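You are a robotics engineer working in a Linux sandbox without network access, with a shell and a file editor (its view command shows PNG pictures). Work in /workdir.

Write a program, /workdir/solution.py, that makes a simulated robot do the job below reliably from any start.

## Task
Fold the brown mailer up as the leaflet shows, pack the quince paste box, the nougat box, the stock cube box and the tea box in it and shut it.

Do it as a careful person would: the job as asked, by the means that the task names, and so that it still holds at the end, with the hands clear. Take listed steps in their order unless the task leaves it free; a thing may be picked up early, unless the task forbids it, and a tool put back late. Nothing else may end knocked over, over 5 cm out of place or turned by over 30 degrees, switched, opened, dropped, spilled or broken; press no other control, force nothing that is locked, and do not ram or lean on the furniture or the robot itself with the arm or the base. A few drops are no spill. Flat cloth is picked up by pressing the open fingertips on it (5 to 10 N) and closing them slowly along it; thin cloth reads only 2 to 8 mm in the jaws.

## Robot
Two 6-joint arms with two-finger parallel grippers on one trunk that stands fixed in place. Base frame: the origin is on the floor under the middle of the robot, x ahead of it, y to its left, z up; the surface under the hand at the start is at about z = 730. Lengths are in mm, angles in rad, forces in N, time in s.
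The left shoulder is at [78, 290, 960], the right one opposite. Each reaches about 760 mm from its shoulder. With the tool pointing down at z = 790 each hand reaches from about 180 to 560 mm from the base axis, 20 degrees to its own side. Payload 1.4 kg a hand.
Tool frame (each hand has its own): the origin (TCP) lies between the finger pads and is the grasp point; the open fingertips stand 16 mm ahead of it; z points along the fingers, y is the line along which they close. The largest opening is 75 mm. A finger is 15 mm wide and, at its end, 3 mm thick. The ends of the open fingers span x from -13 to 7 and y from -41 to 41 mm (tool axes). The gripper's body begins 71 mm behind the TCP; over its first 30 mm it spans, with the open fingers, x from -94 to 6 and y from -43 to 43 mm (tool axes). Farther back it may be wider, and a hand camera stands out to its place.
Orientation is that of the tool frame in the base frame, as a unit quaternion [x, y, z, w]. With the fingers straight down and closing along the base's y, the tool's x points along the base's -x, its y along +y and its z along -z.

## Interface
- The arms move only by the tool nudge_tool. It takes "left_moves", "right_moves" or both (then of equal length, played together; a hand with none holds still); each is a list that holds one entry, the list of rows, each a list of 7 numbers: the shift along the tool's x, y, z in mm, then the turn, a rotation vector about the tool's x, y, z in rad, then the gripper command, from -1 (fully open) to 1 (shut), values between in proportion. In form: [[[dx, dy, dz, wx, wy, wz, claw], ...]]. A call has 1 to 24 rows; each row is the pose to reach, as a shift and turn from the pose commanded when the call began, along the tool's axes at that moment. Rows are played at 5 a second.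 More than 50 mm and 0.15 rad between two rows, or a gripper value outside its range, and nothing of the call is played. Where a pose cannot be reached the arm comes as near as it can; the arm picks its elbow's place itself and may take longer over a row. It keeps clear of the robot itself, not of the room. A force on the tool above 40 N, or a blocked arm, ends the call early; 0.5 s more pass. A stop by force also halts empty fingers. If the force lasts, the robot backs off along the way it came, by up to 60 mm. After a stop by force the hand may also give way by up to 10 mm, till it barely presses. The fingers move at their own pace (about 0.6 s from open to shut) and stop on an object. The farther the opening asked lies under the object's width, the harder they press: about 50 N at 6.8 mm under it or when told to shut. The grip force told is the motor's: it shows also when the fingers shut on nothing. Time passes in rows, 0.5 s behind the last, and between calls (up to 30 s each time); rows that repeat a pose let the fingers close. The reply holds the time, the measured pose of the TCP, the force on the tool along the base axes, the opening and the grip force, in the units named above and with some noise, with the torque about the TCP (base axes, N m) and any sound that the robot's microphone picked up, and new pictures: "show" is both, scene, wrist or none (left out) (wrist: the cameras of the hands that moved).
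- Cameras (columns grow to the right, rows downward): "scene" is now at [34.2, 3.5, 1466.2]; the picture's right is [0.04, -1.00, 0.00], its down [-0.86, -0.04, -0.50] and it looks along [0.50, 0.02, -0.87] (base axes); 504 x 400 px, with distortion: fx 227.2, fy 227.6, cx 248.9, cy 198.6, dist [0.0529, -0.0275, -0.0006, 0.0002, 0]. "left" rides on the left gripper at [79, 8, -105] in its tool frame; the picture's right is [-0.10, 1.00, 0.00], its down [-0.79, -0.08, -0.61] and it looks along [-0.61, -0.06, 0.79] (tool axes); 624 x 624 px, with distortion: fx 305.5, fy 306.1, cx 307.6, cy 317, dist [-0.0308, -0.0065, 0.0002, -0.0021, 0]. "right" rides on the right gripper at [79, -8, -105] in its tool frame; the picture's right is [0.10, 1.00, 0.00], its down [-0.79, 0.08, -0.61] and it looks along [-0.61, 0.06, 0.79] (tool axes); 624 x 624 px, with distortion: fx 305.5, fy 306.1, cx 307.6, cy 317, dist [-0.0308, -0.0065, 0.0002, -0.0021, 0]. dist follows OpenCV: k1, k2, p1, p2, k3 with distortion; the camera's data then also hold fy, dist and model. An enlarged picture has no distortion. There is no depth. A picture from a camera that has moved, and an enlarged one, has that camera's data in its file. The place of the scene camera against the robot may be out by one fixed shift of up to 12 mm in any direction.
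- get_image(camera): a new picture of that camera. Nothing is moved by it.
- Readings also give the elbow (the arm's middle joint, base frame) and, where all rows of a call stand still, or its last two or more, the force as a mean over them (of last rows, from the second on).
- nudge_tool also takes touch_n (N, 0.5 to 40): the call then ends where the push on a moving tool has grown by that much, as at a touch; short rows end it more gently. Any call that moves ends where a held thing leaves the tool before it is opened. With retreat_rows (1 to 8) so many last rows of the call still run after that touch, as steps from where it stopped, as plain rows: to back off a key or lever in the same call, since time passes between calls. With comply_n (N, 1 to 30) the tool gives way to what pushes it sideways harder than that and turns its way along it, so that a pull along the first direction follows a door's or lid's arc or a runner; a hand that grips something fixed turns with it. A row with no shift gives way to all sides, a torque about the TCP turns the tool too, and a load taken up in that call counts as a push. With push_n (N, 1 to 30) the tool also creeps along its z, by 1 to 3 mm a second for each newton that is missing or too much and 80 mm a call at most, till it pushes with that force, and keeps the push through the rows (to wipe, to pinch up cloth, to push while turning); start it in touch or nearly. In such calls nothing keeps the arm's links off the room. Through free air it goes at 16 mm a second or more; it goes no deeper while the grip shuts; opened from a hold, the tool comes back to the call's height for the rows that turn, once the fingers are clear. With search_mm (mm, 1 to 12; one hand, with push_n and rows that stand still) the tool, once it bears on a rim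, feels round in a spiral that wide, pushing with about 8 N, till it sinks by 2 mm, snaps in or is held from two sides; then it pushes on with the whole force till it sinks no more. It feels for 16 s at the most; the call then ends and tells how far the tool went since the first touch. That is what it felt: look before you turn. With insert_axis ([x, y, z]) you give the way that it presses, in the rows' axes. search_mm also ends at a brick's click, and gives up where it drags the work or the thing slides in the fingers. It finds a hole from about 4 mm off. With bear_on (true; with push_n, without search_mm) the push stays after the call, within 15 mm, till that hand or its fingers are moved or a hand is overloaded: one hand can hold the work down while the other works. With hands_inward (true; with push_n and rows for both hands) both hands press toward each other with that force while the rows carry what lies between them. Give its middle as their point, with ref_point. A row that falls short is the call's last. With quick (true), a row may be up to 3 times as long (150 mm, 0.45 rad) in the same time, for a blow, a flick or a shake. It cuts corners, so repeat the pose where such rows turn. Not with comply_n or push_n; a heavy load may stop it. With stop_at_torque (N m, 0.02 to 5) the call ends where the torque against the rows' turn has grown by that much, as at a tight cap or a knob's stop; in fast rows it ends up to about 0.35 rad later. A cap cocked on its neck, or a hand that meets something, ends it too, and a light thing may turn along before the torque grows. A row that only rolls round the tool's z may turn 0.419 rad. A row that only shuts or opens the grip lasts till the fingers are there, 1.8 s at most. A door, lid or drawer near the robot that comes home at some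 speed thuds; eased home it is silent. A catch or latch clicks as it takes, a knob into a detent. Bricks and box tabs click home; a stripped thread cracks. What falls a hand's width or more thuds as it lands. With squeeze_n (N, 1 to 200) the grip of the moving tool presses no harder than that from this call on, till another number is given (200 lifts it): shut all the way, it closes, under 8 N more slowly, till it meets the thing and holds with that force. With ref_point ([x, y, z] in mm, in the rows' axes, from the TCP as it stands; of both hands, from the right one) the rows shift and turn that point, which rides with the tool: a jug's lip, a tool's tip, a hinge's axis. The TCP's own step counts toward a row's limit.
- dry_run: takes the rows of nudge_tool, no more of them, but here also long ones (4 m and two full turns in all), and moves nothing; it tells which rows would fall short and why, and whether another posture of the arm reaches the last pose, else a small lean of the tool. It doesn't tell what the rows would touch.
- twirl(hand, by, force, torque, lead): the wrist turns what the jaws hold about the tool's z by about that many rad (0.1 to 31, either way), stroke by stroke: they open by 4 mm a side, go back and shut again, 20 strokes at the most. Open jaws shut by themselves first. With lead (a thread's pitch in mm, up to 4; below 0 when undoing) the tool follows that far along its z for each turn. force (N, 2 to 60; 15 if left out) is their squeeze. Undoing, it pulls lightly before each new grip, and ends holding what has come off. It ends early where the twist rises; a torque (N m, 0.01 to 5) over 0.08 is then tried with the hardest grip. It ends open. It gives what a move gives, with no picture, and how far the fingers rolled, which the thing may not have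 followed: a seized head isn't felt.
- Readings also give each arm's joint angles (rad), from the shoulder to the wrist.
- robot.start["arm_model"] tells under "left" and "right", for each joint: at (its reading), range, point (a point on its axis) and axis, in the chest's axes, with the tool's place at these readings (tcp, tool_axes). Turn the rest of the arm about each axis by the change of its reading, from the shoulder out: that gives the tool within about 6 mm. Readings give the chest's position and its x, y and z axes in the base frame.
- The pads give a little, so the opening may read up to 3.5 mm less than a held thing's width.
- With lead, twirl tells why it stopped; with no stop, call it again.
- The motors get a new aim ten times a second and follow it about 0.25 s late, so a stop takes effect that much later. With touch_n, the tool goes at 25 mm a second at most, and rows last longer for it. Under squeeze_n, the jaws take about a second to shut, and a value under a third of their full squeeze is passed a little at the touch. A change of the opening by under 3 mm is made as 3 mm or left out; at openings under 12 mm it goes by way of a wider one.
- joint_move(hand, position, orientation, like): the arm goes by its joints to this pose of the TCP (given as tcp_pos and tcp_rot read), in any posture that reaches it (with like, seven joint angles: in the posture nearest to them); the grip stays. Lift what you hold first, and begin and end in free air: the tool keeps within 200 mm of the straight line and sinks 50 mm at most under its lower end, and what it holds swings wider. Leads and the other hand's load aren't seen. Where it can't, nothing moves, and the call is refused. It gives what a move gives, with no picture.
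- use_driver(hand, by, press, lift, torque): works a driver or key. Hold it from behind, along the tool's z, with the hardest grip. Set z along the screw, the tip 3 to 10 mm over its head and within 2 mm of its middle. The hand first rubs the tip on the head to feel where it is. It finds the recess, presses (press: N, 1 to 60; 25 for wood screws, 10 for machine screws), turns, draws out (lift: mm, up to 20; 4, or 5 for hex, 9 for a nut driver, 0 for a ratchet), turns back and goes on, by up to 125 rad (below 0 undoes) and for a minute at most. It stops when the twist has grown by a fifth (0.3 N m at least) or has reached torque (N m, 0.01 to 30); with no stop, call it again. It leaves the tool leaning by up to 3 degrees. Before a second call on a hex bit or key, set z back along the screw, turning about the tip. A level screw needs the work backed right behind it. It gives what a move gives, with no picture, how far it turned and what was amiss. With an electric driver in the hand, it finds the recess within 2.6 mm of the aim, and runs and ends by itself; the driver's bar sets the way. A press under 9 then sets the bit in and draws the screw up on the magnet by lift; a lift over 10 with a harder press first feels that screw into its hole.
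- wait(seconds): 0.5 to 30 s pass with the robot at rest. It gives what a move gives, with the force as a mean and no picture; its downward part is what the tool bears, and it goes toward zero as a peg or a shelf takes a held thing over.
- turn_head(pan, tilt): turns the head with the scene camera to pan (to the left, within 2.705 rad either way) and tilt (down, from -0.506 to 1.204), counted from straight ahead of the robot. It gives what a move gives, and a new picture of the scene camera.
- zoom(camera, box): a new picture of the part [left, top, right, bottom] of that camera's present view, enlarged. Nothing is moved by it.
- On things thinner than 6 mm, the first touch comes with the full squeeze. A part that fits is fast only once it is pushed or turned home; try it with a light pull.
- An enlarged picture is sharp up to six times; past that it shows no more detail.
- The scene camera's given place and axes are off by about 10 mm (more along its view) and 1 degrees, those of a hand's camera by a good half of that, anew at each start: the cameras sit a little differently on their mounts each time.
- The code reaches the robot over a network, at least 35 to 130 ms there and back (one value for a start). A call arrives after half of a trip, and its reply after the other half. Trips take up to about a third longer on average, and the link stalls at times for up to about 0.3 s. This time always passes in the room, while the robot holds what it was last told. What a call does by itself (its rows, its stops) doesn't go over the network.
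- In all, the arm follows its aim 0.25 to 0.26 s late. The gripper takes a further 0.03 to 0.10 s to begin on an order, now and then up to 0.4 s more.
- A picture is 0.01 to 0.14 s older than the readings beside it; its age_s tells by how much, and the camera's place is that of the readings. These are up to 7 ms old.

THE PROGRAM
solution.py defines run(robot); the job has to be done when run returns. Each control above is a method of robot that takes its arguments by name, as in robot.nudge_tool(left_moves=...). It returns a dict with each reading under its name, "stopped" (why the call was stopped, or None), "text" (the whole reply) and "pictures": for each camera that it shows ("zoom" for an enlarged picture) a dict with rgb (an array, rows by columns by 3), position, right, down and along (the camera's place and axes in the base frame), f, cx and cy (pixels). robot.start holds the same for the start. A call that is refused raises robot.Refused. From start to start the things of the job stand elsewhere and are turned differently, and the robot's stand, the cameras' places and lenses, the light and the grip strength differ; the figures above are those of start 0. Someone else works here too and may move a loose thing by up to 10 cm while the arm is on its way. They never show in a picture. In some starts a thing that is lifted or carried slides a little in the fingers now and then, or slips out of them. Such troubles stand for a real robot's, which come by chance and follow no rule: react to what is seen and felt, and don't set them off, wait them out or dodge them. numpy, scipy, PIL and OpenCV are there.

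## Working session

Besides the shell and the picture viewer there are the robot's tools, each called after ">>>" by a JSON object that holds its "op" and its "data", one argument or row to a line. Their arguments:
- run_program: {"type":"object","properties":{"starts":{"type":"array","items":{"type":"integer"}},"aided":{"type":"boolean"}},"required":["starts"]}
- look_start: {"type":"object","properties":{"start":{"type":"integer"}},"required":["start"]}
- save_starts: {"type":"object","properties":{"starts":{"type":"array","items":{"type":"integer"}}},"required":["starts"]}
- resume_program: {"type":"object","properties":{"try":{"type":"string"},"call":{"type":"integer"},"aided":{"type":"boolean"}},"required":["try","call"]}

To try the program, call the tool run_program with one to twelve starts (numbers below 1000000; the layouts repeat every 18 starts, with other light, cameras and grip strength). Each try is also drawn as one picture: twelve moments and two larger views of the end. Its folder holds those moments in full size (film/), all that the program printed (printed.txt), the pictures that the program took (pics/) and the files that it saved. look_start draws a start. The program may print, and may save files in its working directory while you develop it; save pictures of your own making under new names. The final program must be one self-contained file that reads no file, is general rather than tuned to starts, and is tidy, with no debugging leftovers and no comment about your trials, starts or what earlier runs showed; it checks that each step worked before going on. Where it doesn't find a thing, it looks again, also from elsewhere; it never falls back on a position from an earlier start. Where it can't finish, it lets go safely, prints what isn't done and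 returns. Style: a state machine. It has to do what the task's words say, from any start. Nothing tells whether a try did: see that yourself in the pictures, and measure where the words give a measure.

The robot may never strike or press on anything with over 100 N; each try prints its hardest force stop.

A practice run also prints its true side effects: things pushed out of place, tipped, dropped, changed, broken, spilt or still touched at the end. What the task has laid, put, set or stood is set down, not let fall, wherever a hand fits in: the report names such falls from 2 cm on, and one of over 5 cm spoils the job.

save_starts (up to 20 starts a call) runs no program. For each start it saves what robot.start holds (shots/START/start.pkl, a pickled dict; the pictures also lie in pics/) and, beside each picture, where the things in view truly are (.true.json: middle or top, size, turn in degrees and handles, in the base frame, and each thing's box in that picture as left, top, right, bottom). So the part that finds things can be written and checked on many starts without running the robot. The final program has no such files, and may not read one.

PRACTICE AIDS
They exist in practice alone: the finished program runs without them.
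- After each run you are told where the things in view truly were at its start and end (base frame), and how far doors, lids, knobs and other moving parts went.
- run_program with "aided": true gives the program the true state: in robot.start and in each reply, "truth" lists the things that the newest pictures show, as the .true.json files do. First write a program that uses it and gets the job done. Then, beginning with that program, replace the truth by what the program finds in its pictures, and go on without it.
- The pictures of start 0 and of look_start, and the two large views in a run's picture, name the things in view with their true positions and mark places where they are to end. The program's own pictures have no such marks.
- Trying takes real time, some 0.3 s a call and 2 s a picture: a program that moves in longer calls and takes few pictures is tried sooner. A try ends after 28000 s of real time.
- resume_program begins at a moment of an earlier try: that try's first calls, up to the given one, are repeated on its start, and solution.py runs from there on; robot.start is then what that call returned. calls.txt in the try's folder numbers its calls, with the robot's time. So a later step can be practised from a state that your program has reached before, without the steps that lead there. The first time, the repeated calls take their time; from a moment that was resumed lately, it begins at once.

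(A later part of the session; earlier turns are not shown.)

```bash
            raise Trouble(f"the {hand} hand has missed the {name}")
        del self.boxes[name]
        rig.arms[hand].cargo = box_balls(name, inv(grasp))
        rig.play(rig.track(hand).line(shifted(seen @ grasp, UP * 35), step=15), carrying=True)
        return grasp

    def grasp_seen(self, name, hand, grasp):
        """The grasp on the carried box as the hand's last picture shows it."""
        tool = self.rig.where(hand)
        box = tool @ inv(grasp)
        seen = fit_box(self.rig.hand_view(hand), name, box[:3, 3] - UP * BOXES[name][2] / 2)
        if abs(self.rig.width(hand) - BOXES[name][1] + 1) > 3.5:
            raise Trouble(f"the {name} has slipped out of the fingers")
        if seen is None:
            return grasp
        return shifted(grasp, (inv(like(seen, box)) @ tool)[:3, 3] * (1, 0, 0) - grasp[:3, 3] * (1, 0, 0))

    def set_down(self, hand, tool):
        """Lowers the carried box till the tool has this pose."""
        self.rig.play(self.rig.track(hand).line(shifted(tool, UP * 12), step=12).hold(1).line(tool, step=4).hold(2), carrying=True)
        self.rig.arms[hand].cargo = np.zeros((0, 4))
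EOF
cat >> f_boxes.py <<'EOF'


def like(box, other):
    """Of the two poses of a box that look the same, the one nearer to the other."""
    return box if box[:3, 0] @ other[:3, 0] > 0 else box @ flat_pose(0, 0, math.pi, 0)
EOF
cat > j_job.py <<'EOF'


# ---------------------------------------------------------------- the job

PLACES = {"quince paste box": (-33, 4, 0), "tea box": (33, 4, 0),           # u, v and the height of the underside
          "stock cube box": (0, -8, 19), "nougat box": (0, -21, 19)}
CALIBRATION_POSES = ((-120, 60, 900, 0, 0, 0), (-30, 170, 850, 0, 0, 85), (-70, 190, 810, -90, 50, 0), (-160, 40, 820, -20, 45, 70),
                     (-60, -60, 830, -90, 15, -60), (-140, 0, 820, 0, 35, -50), (-30, 60, 840, -150, 25, 10), (-90, 20, 800, 0, 0, 20))
MIDDLE = pose(None, (*BLANK_MIDDLE, 0))


def turn_of(base):
    return math.degrees(wrap(yaw_of(base) + math.pi / 2))


class Job(Bench):
    """The states of the job; each does its step, checks it and gives the name of the next one."""

    def __init__(self, robot):
        super().__init__(robot)
        self.first = self.second = None             # the hands in the order in which they hold the front wall
        self.side = self.site = self.work_x = None  # the second hand's side, and where the mailer is worked on
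        self.calibrated, self.locked = [], []

    # ---- getting ready

    def survey(self):
        rig = self.rig
        rig.play(*[rig.track(hand).swing(park_pose(hand), 75).hold(2) for hand in SIDE])
        for _ in range(2):
            base, match = spot_blank(rig.look(TABLE_TOP))
            eye, self.base, share = settle_eye(rig.look(corners(base, {}), 40), base)
            if match > 0.6 and share > 0.6:
                break
        else:
            raise Trouble("the flat mailer is not found")
        rig.eye = eye
        self.table = Table(rig.look(TABLE_TOP))
        self.work_x = max(425, self.table.near + 105)
        self.side = 1 if turn_of(self.base) < 0 else -1
        self.first, self.second = ("left", "right")[::self.side]
        sites = [standing(x, 155 * self.side, -105 * self.side) for x in np.arange(self.work_x - 15, 365, -5)]
        self.site = next((site for site in sites if self.table.before_leaflet(corners(site, {})) > 30), sites[-1])
        return "calibrate"

    def calibrate(self):
        rig, hand = self.rig, next(hand for hand in SIDE if hand not in self.calibrated)
        side, views = SIDE[hand], []
        x, y = carry(self.base, MIDDLE[:3, 3])[:2]
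        for dx, dy, z, azimuth, tilt, roll in CALIBRATION_POSES:
            goal = pose(tilted(side * azimuth, tilt, side * roll), (max(min(x, 440) + dx, 310), y + side * dy, z))
            if self.reachable(hand, goal, opening=75):
                rig.play(self.reach(hand, goal, 75).hold(2), show="wrist")
                views.append(rig.hand_view(hand))
                views[-1].poses = panel_poses(self.base, {})
        self.park(hand)
        if self.locate() > 3:
            return "calibrate"
        count, scatter = calibrate(rig.arms[hand], views)
        if count < 4 or scatter > 1.5:
            rig.arms[hand].set_errors(np.zeros(22))
            raise Trouble(f"the {hand} hand's pictures do not agree with the mailer")
        self.calibrated.append(hand)
        return "calibrate" if len(self.calibrated) < 2 else "clear"

    def packing_grasp(self, name, hand, box):
        """The grasp by which a box that lies so can be taken up to be packed, or None."""
        grasps = [flat_pose(0, 0, turn, 0) @ box_grasp(name, 31, 13 if PLACES[name][2] else 15) for turn in (0, math.pi)]
        return next((G for G in grasps if self.reachable(hand, box @ G, shifted(box @ G, UP * 45), opening=75)), None)

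    def out_of_the_way(self, name, box):
        """Whether a box that lies so is clear of all the folding and can be packed from there."""
        balls, hand = box_balls(name, box), "left" if box[1, 3] > 0 else "right"
        swept = np.linspace(*[carry(T, MIDDLE[:3, 3]) for T in (self.base, self.site)], 8)
        return (np.abs(balls[:, 1]).min() > 395 and room_between(balls, np.c_[swept, np.full(8, 240)]) > 10
                and all(room_between(balls, box_balls(other, T)) > 30 for other, T in self.boxes.items() if other != name)
                and self.table.within(balls) > 25 and self.packing_grasp(name, hand, box) is not None)

    def plan_clearing(self, name, hand, box):
        """A grasp on the box and a place aside to put it."""
        others = [box_balls(other, T) for other, T in self.boxes.items() if other != name]
        places = [flat_pose(x, y * SIDE[hand], 0, box[2, 3]) for y in (435, 420, 465, 495) for x in range(320, 570, 15)]
        place = next((place for place in places if self.out_of_the_way(name, place)), None)
        for tilt in (0, 15, -15, 30, -30, 42, -42, 52) if place is not None else ():
            for turn in (0, math.pi):
                grasp = flat_pose(0, 0, turn, 0) @ box_grasp(name, tilt)
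                if self.reachable(hand, box @ grasp, shifted(box @ grasp, UP * 45), opening=75):
                    balls = self.rig.arms[hand].balls(self.rig.arms[hand].solve(box @ grasp)[0], BOXES[name][1] + 20)
                    for end in (place @ flat_pose(0, 0, turn, 0), place @ flat_pose(0, 0, turn + math.pi, 0)):
                        if (all(room_between(balls, other) > -3 for other in others)
                                and self.reachable(hand, end @ grasp, shifted(end @ grasp, UP * 45), opening=75)):
                            return grasp, end
        return None

    def clear(self):
        rig = self.rig
        for name in BOXES:
            self.find_box(name)
        astray = {name: "left" if box[1, 3] > 0 else "right" for name, box in self.boxes.items() if not self.out_of_the_way(name, box)}
        if not astray:
            return "place"
        name = next((name for name, hand in astray.items() if self.plan_clearing(name, hand, self.boxes[name])), None)
        if name is None:
            raise Trouble("no way is found to put the " + " or the ".join(astray) + " aside")
        hand, plan = astray[name], []

        def choose_grasp(box):
            plan[:] = self.plan_clearing(name, hand, box) or ()
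            if not plan:
                raise Trouble(f"no grasp is found on the {name}")
            return plan[0]

        self.pick(name, hand, choose_grasp)
        grasp, place = plan
        rig.play(self.reach(hand, shifted(place @ grasp, UP * 35), rig.arms[hand].opening), carrying=True)
        self.set_down(hand, place @ grasp)
        rig.play(rig.track(hand).hold(3, min(75, BOXES[name][1] + 24)).line(shifted(place @ grasp, UP * 45)))
        self.boxes[name] = place
        self.park(hand)
        return "clear"

    def plan_sliding(self):
        """The hand, the side and the slot by which the blank can be slid farthest toward its site, and its poses on the way."""
        turn = wrap(yaw_of(self.site) - yaw_of(self.base))
        goal = self.site @ MIDDLE @ flat_pose(0, 0, np.clip(turn, -0.12, 0.12), 0)      # the fingertip has play in the slot
        distance, angle = gap(self.base @ MIDDLE, goal)
        way = [blend(self.base @ MIDDLE, goal, share) @ inv(MIDDLE) for share in np.linspace(0, 1, 3 + int(max(distance, 120 * angle) / 24))]
        for i, base in list(enumerate(way))[1:]:
            while self.table.before_leaflet(corners(base, {})) < 22:
                way[i] = base = shifted(base, (-5, 0, 0))
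        best = (0,)
        for hand, side, v, lean, flip in itertools.product(SIDE, (1, -1), (29.5, -29.5), (1, -1), (1, -1)):
            arm, keys = self.rig.arms[hand], [Frame(base, side).pose(slot_key(v, lean, flip)) for base in way]
            if self.reachable(hand, shifted(keys[0], UP * 50), keys[0], opening=14):
                q, steps = arm.solve(keys[0])[0], 0
                for key in keys[1:]:
                    raised = arm.solve(shifted(key, UP * 50), q)[1]
                    q, miss = arm.solve(key, q)
                    if max(miss, raised) > 1 or body_room(arm.balls(q, 14)) < 25:
                        break
                    steps += 1
                best = max(best, (steps, v, lean, hand, side, flip))
        if not best[0]:
            raise Trouble("no way is found to slide the flat mailer")
        steps, v, lean, hand, side, flip = best
        return hand, side, (v, lean, flip), way[:steps + 1]

    def place(self):
        self.locate()
        distance, angle = gap(self.base, self.site)
        if distance < 18 and angle < 0.07:
            return "lift"
        hand, side, slot, way = self.plan_sliding()
        self.rig.play(self.reach(hand, slot_key(*slot, w=50), 14, self.frame(hand, side)))
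        if not self.undisturbed():
            return "place"
        track = self.track(hand, side).line(slot_key(*slot, w=9), step=12).hold(2).line(slot_key(*slot), step=3).press(-3 * UP, 2)
        track.line(slot_key(*slot, du=-6), slot_key(*slot, du=6), slot_key(*slot), step=3).hold(2)
        keys, track.frame = [Frame(base, side).pose(slot_key(*slot)) for base in way], Frame()
        for A, B in zip(keys, keys[1:]):
            track.line(B, step=6, turn=0.05, force=1.5 * unit(B[:3, 3] - A[:3, 3] + 1e-6) - 3 * UP)
        self.rig.play(track.hold(2).press(SLACK, 2).line(shifted(keys[-1], UP * 50), step=15))
        self.base = way[-1]
        self.park(hand)
        return "place"

    # ---- back wall and front wall

    def lift(self):
        """One hand pins the back wall; the other pushes the front edge toward it till the base rises, and so creases it."""
        rig, hand = self.rig, self.first
        track = self.approach(self.second, back_pin(70), 0, self.side)
        rig.play(track.line(back_pin(11), step=15).hold(1).line(back_pin(2.6), step=3).press((0, -5, -16)).hold(1))
        if self.angles.get("base", 0) > 12:
            return "walls"

        def arc(tilt, r=165):
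            return front_edge(56.5 - r * cosd(tilt), r * sind(tilt))

        track = self.approach(hand, front_edge(-123, 50), 50, self.side)
        track.line(front_edge(-119, 6), step=12).line(front_edge(-119, 0), step=3).hold(1).line(front_edge(-104, 0), step=3).hold(1)
        track.line(front_edge(-109, 0), force=(0, 4, -1)).press((0, 10, -1), 2).hold(1)
        for tilt in np.arange(2.5, 71, 2.5):
            track.line(arc(tilt), force=base_load(tilt, 10, min(2, tilt / 7.5)))
        track.hold(2).line(arc(55), force=base_load(55, 5, 0), step=10).line(arc(40, 170), force=SLACK, step=10)
        rig.play(track.line(arc(40, 240)))
        self.angles["base"] = 20
        self.locate("base")
        if self.angles["base"] < 12:
            raise Trouble("the base has not risen")
        return "walls"

    def walls(self):
        """Rolls the base over the back wall to crease that, lays it down again and creases the front wall."""
        rig, hand, pin, side = self.rig, self.first, self.second, self.side
        start = self.angles["base"] + 1
        track = self.reach(hand, front_grip(start + 2, 0, 75, start + 2), 36, self.frame(hand, side))
        rig.play(track.hold(1).line(front_grip(start, 0, 24, start), step=12).hold(1).hold(4, 0))
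        self.check_pinch(hand, "front wall")

        def roll(tilts, load):
            track = self.track(hand, side)
            for tilt in tilts:
                track.line(front_grip(tilt, 0, 24, tilt), step=12, force=front_load(tilt, base_load(tilt, *load(tilt))))
            return track.hold(1)

        def creasing(tilt):
            return min(10, tilt / 9, 21 - tilt / 10), 2.7

        rig.play(roll(np.linspace(start + 4, 92, 8), creasing))
        self.angles["base"] = 92
        rig.play(self.track(pin, side).press(SLACK).line(back_pin(13), shifted(back_pin(33), (0, 140, 0))))
        self.park(pin)
        rig.play(roll((102, 115, 128, 138), creasing).press(front_load(138, (0, -4, -13))).hold(1))
        track = roll(range(130, 79, -10), lambda tilt: ((tilt - 80) / 7.5, (tilt - 80) / 30))
        for tilt in range(70, -1, -10):
            moment = min(300, (80 - tilt) * 13)
            track.line(front_grip(80, 0, 24, tilt), step=12, force=front_load(80, -(2 + moment / 113 / max(cosd(tilt), 0.5)) * UP, moment))
        track.hold(1)
        for angle, moment in ((100, 300), (112, 300), (120, 300), (90, 130)):
            track.line(front_grip(angle, 0), force=front_load(angle, -6 * UP, moment)).hold(2)
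        rig.play(track)
        self.check_pinch(hand, "front wall")
        self.hold, self.angles = Hold(hand, side, 0, 24), {"front": 90, "back": 65}
        self.locate("back", "lid")
        if self.angles["back"] < 52:
            raise Trouble("the back wall does not stay up")
        return "prop"

    def prop(self):
        """Bends a back ear backward as a leg, so that the mailer stands while the hands change over."""
        rig, hand, side = self.rig, self.second, self.side
        turned = [standing(self.base[0, 3], 130 * side, -60 * side), standing(self.work_x + 15, 110 * side, -35 * side)]
        self.bring(*turned)
        rig.play(self.holding(60, 10).hold(1))
        self.angles["front"] = 62
        self.locate("back", "lid")
        start = prop_pose(0, -20)
        track = self.approach(hand, shifted(start, (35, 0, 45)), 0).line(start, step=15)
        for angle in np.linspace(0, -140, 11):
            track.line(prop_pose(angle), force=-min(1.8, -angle / 11) * wing_push(angle))
        track.hold(2)
        for angle in (-120, -100, -80, -60, -45):
            track.line(prop_pose(angle), force=-max(0, (-angle - 65) / 35) * wing_push(angle))
        rig.play(track.line(shifted(prop_pose(-45), (35, 0, 45))))
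        self.angles.update({hand + " back ear": -70, "back": 69})
        self.park(hand)
        self.let_go(62)
        self.angles["base"] = 3
        self.locate("back", "lid")
        return "ears"

    # ---- ears and side walls

    def side_hand(self):
        """The hand whose side of the mailer is to be folded next."""
        return self.second if self.locked else self.first

    def fold_ear(self, hand, end):
        name, wall = (hand + " back ear", self.angles["back"]) if end > 0 else (hand + " front ear", 89)
        first, last = self.angles.get(name, 0), 155 if end > 0 else 150
        start = ear_pose(end, wall, first, 24)
        track = self.approach(hand, shifted(start, (55, 0, 55)), 0).line(start, step=15)
        for angle in np.linspace(first, last, int((last - first) / 15) + 1):
            track.line(ear_pose(end, wall, angle), force=min(1.8, (angle - first) / 11) * ear_push(end, wall, angle))
        track.hold(2)
        for angle in (135, 115, 95, 75, 60):
            track.line(ear_pose(end, wall, angle), force=max(0, (angle - 85) / 40) * ear_push(end, wall, angle))
        self.rig.play(track.line(shifted(ear_pose(end, wall, 60), (55, 0, 55))))
        self.angles[name] = 80

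    def ears(self):
        hand = self.side_hand()
        self.take_hold(OTHER[hand])
        self.bring(standing(self.work_x, 0, -8 * self.side * len(self.locked)))
        self.angles["back"] = 88 if self.locked else 80
        self.rig.play(self.holding(89, 11, 120).hold(1))
        self.locate("back", "lid")
        for end in (1, -1):
            self.fold_ear(hand, end)
        self.locate("back", "lid")
        return "raise_side"

    def raise_side(self):
        """The holding hand lifts the mailer so that a finger gets under the side wall, which then raises it."""
        rig, hand = self.rig, self.side_hand()
        angle, lift = (87, 22) if self.locked else (82, 36)
        under = shifted(side_pose(0, 0), UP * 12)
        track = self.reach(hand, shifted(under, (55, 0, 30)), 0, self.frame(hand)).line(shifted(under, (50, 0, 0)), step=15)
        rig.play(track, self.holding(angle + 3, lift=lift))
        rig.play(self.track(hand).line(under, step=12).hold(1))
        rig.play(self.track(hand).line(side_pose(20, 26), step=8), self.holding(angle).press(front_load(angle, -13 * UP, 80)).hold(1))
        track = self.track(hand)
        for outer in range(25, 91, 5):
            track.line(side_pose(outer, outer + min(14, outer - 19)), force=1.9 * side_push(outer + 20))
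        rig.play(track.hold(1))
        rig.play(self.holding(88 if self.locked else 86, 13, 200).hold(1))
        self.angles.update({hand + " outer": 89, hand + " top": 7, hand + " inner": 6, hand + " front ear": 90, hand + " back ear": 90})
        self.locate("back", "lid")
        return "roll_side"

    def roll_side(self):
        """Rolls the inner wall over the ears and squeezes the double wall till its two tabs click."""
        rig, hand = self.rig, self.side_hand()
        clicks, track = rig.clicks, self.track(hand)
        for inner, opening in ((120, 0), (135, 10), (150, 30), (165, 45), (180, 45)):
            track.line(side_pose(90, inner, opening), opening=opening, step=6, force=5 * side_push(inner))
        track.hold(2)
        for opening, w, down in ((42, 52, 8), (40, 44, 6), (36, 34, 4), (31, 24, 3), (22, 18, 2), (14, 15, 2), (10, 13, 2), (7, 13, 2)):
            track.line(side_fork(opening, w), opening=opening, force=-down * UP, step=4).hold(2 if opening > 20 else 4)
        rig.play(track)
        if rig.clicks - clicks < 2:
            raise Trouble(f"the {hand} side wall has not clicked")
        rig.play(self.track(hand).press(SLACK).hold(3, 40).line(side_fork(40, 100)))
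        self.angles.update({hand + " outer": 90, hand + " top": 81, hand + " inner": 98, "back": 88})
        self.locked.append(hand)
        self.park(hand)
        if len(self.locked) == 2:
            self.bring(self.packing_site("left"))
        self.let_go(87)
        self.locate("back", "lid")
        return "ears" if len(self.locked) < 2 else "pack"

    # ---- packing

    def packing_site(self, hand):
        """Where the mailer stands for this hand to lay a box lengthwise: turned so that the wrist passes the lid."""
        return standing(self.work_x, 0, 27 * SIDE[hand])

    def push_back(self, hand, tool):
        """With the front finger, pushes the box just laid in back against the back wall."""
        def finger(v, roll):
            R = rot(U * math.radians(roll)) @ (inv(self.base) @ tool)[:3, :3]
            return touching(R, (0, -np.sign(R[1, 1]) * 27.5, 16), (0, v, 31))

        track = self.track(hand, 1).line(finger(-35, 13), step=5)
        for v in range(-30, 7, 6):
            track.line(finger(v, np.interp(v, (-35, 0), (13, 25))))
        self.rig.play(track.hold(2).line(finger(-2, 25), step=5).line(shifted(finger(-2, 25), (0, -20, 70)), step=12))

    def pack(self):
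        rig, name = self.rig, next((name for name in PLACES if name not in self.packed), None)
        if name is None:
            return "wings"
        self.find_box(name)
        hand, (u, v, w) = "left" if self.boxes[name][1, 3] > 0 else "right", PLACES[name]
        self.locate("lid")
        distance, angle = gap(self.base, self.packing_site(hand))
        if (w and angle > 0.12) or distance > 30:
            self.take_hold(hand)
            self.bring(self.packing_site(hand))
            self.let_go(89)
            self.locate("lid")

        def choose_grasp(box):
            grasp = self.packing_grasp(name, hand, box)
            if grasp is None:
                raise Trouble(f"no grasp is found on the {name}")
            return grasp

        grasp = self.pick(name, hand, choose_grasp)
        tail = (-SIDE[hand] * U if w else slope(0))
        place = flat_pose(u, v, 0 if w else math.pi / 2, HALF + w + BOXES[name][2] / 2)
        place = max((place @ flat_pose(0, 0, turn, 0) for turn in (0, math.pi)), key=lambda T: -(T @ grasp)[:3, 2] @ tail)
        for _ in range(3):
            rig.play(self.reach(hand, shifted(self.base @ place @ grasp, UP * (72 - w)), rig.arms[hand].opening).hold(2), show="wrist", carrying=True)
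            grasp = self.grasp_seen(name, hand, grasp)
            if self.undisturbed():
                break
        tool = self.base @ place @ grasp
        rig.play(rig.track(hand).line(shifted(tool, UP * (72 - w)), step=8), carrying=True)
        self.set_down(hand, tool)
        rig.play(rig.track(hand).hold(3, BOXES[name][1] + 5))
        if name == "stock cube box":
            self.push_back(hand, tool)
            place = shifted(place, (0, 36, 0))
        else:
            rig.play(rig.track(hand).line(shifted(tool, UP * (75 - w)), step=12))
        self.packed[name] = place
        self.park(hand)
        self.locate("lid")
        if box_shown(rig.look(corners(self.base, self.angles)), name, self.base @ place) < 0.5:
            raise Trouble(f"the {name} does not lie in its place")
        return "pack"

    # ---- shutting

    def wings(self):
        rig, hand = self.rig, next((hand for hand in SIDE if not self.angles.get(hand + " wing")), None)
        if hand is None:
            return "tuck"
        self.take_hold(OTHER[hand])
        site = standing(self.work_x - 12, 0, 0)
        if gap(self.base, site)[0] > 12 or gap(self.base, site)[1] > 0.06:
            self.bring(site)
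        rig.play(self.holding(89, 10, 250).hold(1))
        self.locate("lid")
        start = wing_pose(0, 0, off=20)
        track = self.approach(hand, shifted(start, (55, 0, 25)), 0).line(start, step=15)
        for angle in (0, 12, 24, 36, 48, 60, 72, 84, 96, 108, 120, 130):
            opening, push = np.interp(angle, (12, 60, 100, 130), (0, 55, 52, 40)), min(3.3, angle / 6)
            track.line(wing_pose(angle, opening, give=2 * push * cosd(angle)), opening=opening, force=push * wing_push(angle), step=8)
        track.hold(1)
        for angle, opening, push in ((142, 30, 2), (152, 22, 1), (160, 15, 0)):
            track.line(wing_pose(angle, opening, 38, 1.5), opening=opening, force=push * wing_push(110), step=5).hold(1)
        track.hold(2).line(wing_pose(130, 45, 38), opening=45, step=8).line(wing_pose(90, 56), opening=56, step=10)
        rig.play(track.line(shifted(wing_pose(90, 56), (60, 0, 25))))
        self.angles[hand + " wing"] = 87
        self.park(hand)
        self.let_go(89)
        self.locate("lid")
        if self.still_shows(hand + " wing", 0, 30, 55):
            self.angles[hand + " wing"] = 0
            raise Trouble(f"the {hand} wing is not folded")
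        return "wings"

    def tuck(self):
        rig, hand = self.rig, "right"
        rig.play(self.approach(hand, tuck_pinch(0, 75), 40).line(tuck_pinch(0), step=12).hold(1).hold(4, 0))
        self.check_pinch(hand, "tuck flap")
        track = self.track(hand).press(tuck_load(0, 0, 4), 2)
        for tuck in range(8, 89, 8):
            track.line(tuck_pinch(tuck), force=tuck_load(tuck, min(220, tuck * 20), 4, min(2.2, tuck / 10)))
        track.hold(2)
        for tuck in (76, 65, 54, 44):
            track.line(tuck_pinch(tuck), force=tuck_load(tuck, (tuck - 44) * 5, (tuck - 44) / 11))
        rig.play(track.hold(3, 40).line(tuck_pinch(44, 75)))
        self.angles["tuck"] = 43
        return "crease"

    def crease(self):
        """Presses the tuck flat on the lid and, holding both, creases the lid."""
        rig, hand = self.rig, "right"
        start, opening, _ = corner_press(0, 43, 44, 8, 8)
        track = self.approach(hand, shifted(start, UP * 20), opening).line(start, step=10)
        steps = [(1, 45, 44, 8), (6, 50, 44, 8), (11, 56, 44, 8), (14, 62, 44, 8), (16, 68, 44, 8), (17, 74, 43, 7), (17, 80, 42, 6),
                 (17, 86, 41, 4), (16, 92, 40), (15, 98, 39), (14, 104, 38), (13, 110, 37), (11, 118, 37)]
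        for step in steps + [(8, tuck, 37) for tuck in (126, 134, 142, 150)]:
            T, opening, load = corner_press(*step)
            track.line(T, opening=opening, step=5, force=load)
        track.hold(2).line(lid_pinch(12, 14), opening=14, step=3, force=-3 * UP).hold(1)
        rig.play(track.line(lid_pinch(12, 7), opening=7, step=3).hold(2, 5))
        if not 5 < rig.width(hand) < 9:
            raise Trouble("the tuck is not folded on the lid")
        track = self.track(hand)
        for lid in (18, 26, 34, 42, 50, 57, 62):
            down = min(5, 236 / (76 * sind(lid)))
            track.line(lid_pinch(lid, 7), force=(0, 0, -down, 236 - down * 76 * sind(lid), 0, 0), step=8)
        track.hold(2)
        for lid in (54, 46, 38, 32):
            track.line(lid_pinch(lid, 7), force=(30 - lid) / 10 * UP, step=8)
        rig.play(track)
        self.angles.update(lid=32, tuck=172)
        return "shut"

    def shut(self):
        """Guides the tuck in behind the front wall and holds the lid down till it has settled."""
        rig, hand = self.rig, "right"
        track = self.track(hand)
        steps = [(33, 150, 34), (33, 135, 36), (33, 120, 39)] + [(lid, 112) for lid in (33, 38, 43, 48, 53, 58, 61, 64, 67, 70)]
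        for step in steps:
            T, opening, load = corner_cradle(*step)
            track.line(T, opening=opening, force=load, step=5)
        track.hold(1)
        for lid, pitch, down in ((72, 65, 4), (74, 80, 4), (78, 95, 5), (83, 100, 6), (90, 100, 8)):
            track.line(lid_press(lid, pitch), opening=55, step=4, force=-down * UP).hold(2)
        rig.play(track)
        rig.robot.wait(seconds=30)
        rig.play(self.track(hand).press(SLACK).line(shifted(lid_press(90, 100), UP * 15), step=4).line(shifted(lid_press(90, 100), UP * 110)))
        self.angles.update(lid=91, tuck=100)
        self.park(hand)
        return "done"
EOF
sed -i 's/^import math$/import itertools\nimport math/' a_math.py
cat > k_run.py <<'EOF'


def run(robot):
    job, state = Job(robot), "survey"
    while state != "done":
        try:
            state = getattr(job, state)()
        except Trouble as trouble:
            print(f"Not done: {state}: {trouble}")
            return
EOF
cat > build.sh <<'EOF'
cd /workdir/dev; cat a_math.py b_arm.py c_rig.py d_view.py e_blank.py e_room.py f_cal.py f_boxes.py g_table.py h_poses.py i_bench.py j_job.py k_run.py > lib.py; cat lib.py "$@" > ../solution.py; python3 -m py_compile ../solution.py
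EOF
cat > fake.py <<'EOF'
"""Offline kinematic check of the whole job with a robot that follows perfectly."""
import sys, pickle, json, glob, time
import lib
from lib import *
np.set_printoptions(precision=0, suppress=True, linewidth=190)
class FakeRobot:
    def __init__(s, start): s.start = start
    def wait(s, **k): pass
def fake(n, verbose=False, mirror=False):
    start = pickle.load(open(f'/workdir/shots/{n}/start.pkl', 'rb'))
    tj = json.load(open(glob.glob(f'/workdir/shots/{n}/pics/*scene.true.json')[0])); things = tj if isinstance(tj, list) else tj.get('things', tj.get('truth'))
    th = {t['name']: t for t in things}
    for f in glob.glob(f'/workdir/shots/{n}/pics/*.true.json'):
        tj = json.load(open(f))
        for t in (tj if isinstance(tj, list) else tj.get('things', tj.get('truth'))): th.setdefault(t['name'], t)
    job = Job(FakeRobot(start)); rig = job.rig; log = {}; cur = ['']
    def play(*tracks, **k):
        tracks = [t for t in tracks if t.rows]
        for i in range(max(len(t.rows) for t in tracks)):
            for t in tracks: t.arm.q, t.arm.opening, t.arm.force = t.rows[min(i, len(t.rows) - 1)]
            B = {h: a.balls(a.q, a.opening) for h, a in rig.arms.items()}; L = log.setdefault(cur[0], dict(body=999, arms=999, leaf=999, mail=999, up=999, rows=0)); L['rows'] += 1
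            L['body'] = min(L['body'], *[body_room(b) for b in B.values()]); L['arms'] = min(L['arms'], room_between(*B.values()))
            if job.table:
                L['leaf'] = min(L['leaf'], *[job.table.before_leaflet(b, b[:, 3]) for b in B.values()])
                if cur[0].startswith('pack'): L['up'] = min(L['up'], *[room_to_panels(b[12:], panel_poses(job.base, job.angles)) for b in B.values()])
        if job.table: L['mail'] = min(L['mail'], job.table.before_leaflet(corners(job.base, job.angles)))
        rig.clicks += 2
    rig.play = play; rig.where = lambda h: rig.arms[h].tool(); rig.look = lambda *a: None; rig.hand_view = lambda h: type('V', (), {})()
    rig.width = lambda h: 2.3 if rig.arms[h].opening < 1 else rig.arms[h].opening + (6 if rig.arms[h].opening > 20 else 1.2)
    m = th['brown mailer']; base = flat_pose(*m['centre'][:2], math.radians(m['yaw']), TABLE + HALF)
    lib.spot_blank = lambda v: (base, 1); lib.settle_eye = lambda v, b: (rig.eye, b, 1); lib.calibrate = lambda a, v: (len(v), 0); lib.box_shown = lambda *a: 1
    lf = th['leaflet']; t = Table.__new__(Table); t.turn = np.eye(2)
    t.foot = carry(flat_pose(*lf['centre'][:2], math.radians(lf['yaw']), 0), [(u, -FOOT, 0) for u in np.arange(-195, 196, 4)])[:, :2]
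    t.near = max(215, np.median(t.foot[:, 0]) - 475); t.left, t.right = 536, -500
    lib.Table = lambda v: t
    truth = {k: flat_pose(*th[k]['centre'][:2], math.radians(th[k]['yaw']), TABLE + BOXES[k][2] / 2) for k in BOXES}
    job.find_box = lambda name: job.boxes.setdefault(name, truth[name]); lib.fit_box = lambda v, name, near: job.boxes.get(name)
    def locate(*a):
        if cur[0].startswith('place') and abs(math.degrees(wrap(yaw_of(job.base) - yaw_of(job.site)))) < 7.2: job.base = job.base @ MIDDLE @ flat_pose(0, 0, wrap(yaw_of(job.site) - yaw_of(job.base)), 0) @ inv(MIDDLE)
        return 0
    job.locate = locate; job.still_shows = lambda *a: False
    state = 'survey'; seen = {}; t0 = time.time(); err = ''
    while state != 'done':
        seen[state] = seen.get(state, 0) + 1; cur[0] = f'{state}{seen[state]}'
        if seen[state] > 7: err = 'LOOP ' + state; break
        try: state = getattr(job, state)()
        except Trouble as e:
            import traceback; err = f'{cur[0]}: {e} @' + ','.join(str(f.lineno) for f in traceback.extract_tb(e.__traceback__)[1:-1]); break
    bad = [f"{k}:" + ' '.join(f'{a}={v[a]:.0f}' for a, lim in (('body', 21), ('arms', 25), ('leaf', 10), ('mail', 15), ('up', 3)) if v[a] < lim or verbose) for k, v in log.items()]
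    print(n, 'm', job.side, 'near %.0f foot %.0f site %.0f' % (t.near, t.foot[:, 0].min(), job.site[0, 3]), {k: v for k, v in seen.items() if k in ('clear', 'place')}, 'rows', sum(v['rows'] for v in log.values()), '%.0fs' % (time.time() - t0), err, '|', '; '.join(b for b in bad if not b.endswith(':')), flush=True)
FOOT = 25
if __name__ == '__main__':
    for n in sys.argv[1:]: fake(int(n))
EOF
sh build.sh; python3 -c "
import json,glob
for n in (0,1,8):
    tj=json.load(open(glob.glob(f'/workdir/shots/{n}/pics/*scene.true.json')[0])); print(type(tj), [t for t in (tj if isinstance(tj,list) else list(tj.values())[-1]) if t['name']=='leaflet'])"; export OMP_NUM_THREADS=1; timeout 500 python3 fake.py 0 1
```

```text
<class 'dict'> []
<class 'dict'> []
<class 'dict'> []Traceback (most recent call last):
  File "/workdir/dev/fake.py", line 53, in <module>
    for n in sys.argv[1:]: fake(int(n))
                           ~~~~^^^^^^^^
  File "/workdir/dev/fake.py", line 32, in fake
    lf = th['leaflet']; t = Table.__new__(Table); t.turn = np.eye(2)
         ~~^^^^^^^^^^^
KeyError: 'leaflet'
```

```bash
cd /workdir/dev; ls -la; wc -l *.py; cat build.sh
```

```text
total 244
drwxr-xr-x 3 agent agent  4096 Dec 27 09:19 .
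drwxr-xr-x 8 agent agent  4096 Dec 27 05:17 ..
-rw-r--r-- 1 agent agent  2302 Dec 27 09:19 a_math.py
-rw-r--r-- 1 agent agent  7753 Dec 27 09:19 b_arm.py
-rw-r--r-- 1 agent agent   120 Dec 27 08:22 bd.sh
-rw-r--r-- 1 agent agent   232 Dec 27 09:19 build.sh
-rw-r--r-- 1 agent agent  9485 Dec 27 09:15 c_rig.py
-rw-r--r-- 1 agent agent  3627 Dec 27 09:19 d_view.py
-rw-r--r-- 1 agent agent 10002 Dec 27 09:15 e_blank.py
-rw-r--r-- 1 agent agent  1569 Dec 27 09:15 e_room.py
-rw-r--r-- 1 agent agent  2928 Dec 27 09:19 f_boxes.py
-rw-r--r-- 1 agent agent  2811 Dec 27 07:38 f_cal.py
-rw-r--r-- 1 agent agent  4251 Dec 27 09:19 fake.py
-rw-r--r-- 1 agent agent  2720 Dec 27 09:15 g_table.py
-rw-r--r-- 1 agent agent  8572 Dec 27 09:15 h_poses.py
-rw-r--r-- 1 agent agent 11861 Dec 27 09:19 i_bench.py
-rw-r--r-- 1 agent agent 25260 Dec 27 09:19 j_job.py
-rw-r--r-- 1 agent agent   243 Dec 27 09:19 k_run.py
-rw-r--r-- 1 agent agent 89133 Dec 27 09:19 lib.py
-rw-r--r-- 1 agent agent   109 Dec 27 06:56 mklib.sh
drwxr-xr-x 2 agent agent  4096 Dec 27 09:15 old
-rw-r--r-- 1 agent agent  1001 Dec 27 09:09 v1.py
-rw-r--r-- 1 agent agent  5443 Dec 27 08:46 z_dev.py
   105 a_math.py
   144 b_arm.py
   202 c_rig.py
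    74 d_view.py
   193 e_blank.py
    33 e_room.py
    57 f_boxes.py
    54 f_cal.py
    53 fake.py
    44 g_table.py
   200 h_poses.py
   230 i_bench.py
   472 j_job.py
    10 k_run.py
  1818 lib.py
    13 v1.py
    78 z_dev.py
  3780 total
cd /workdir/dev; cat a_math.py b_arm.py c_rig.py d_view.py e_blank.py e_room.py f_cal.py f_boxes.py g_table.py h_poses.py i_bench.py j_job.py k_run.py > lib.py; cat lib.py "$@" > ../solution.py; python3 -m py_compile ../solution.py
```

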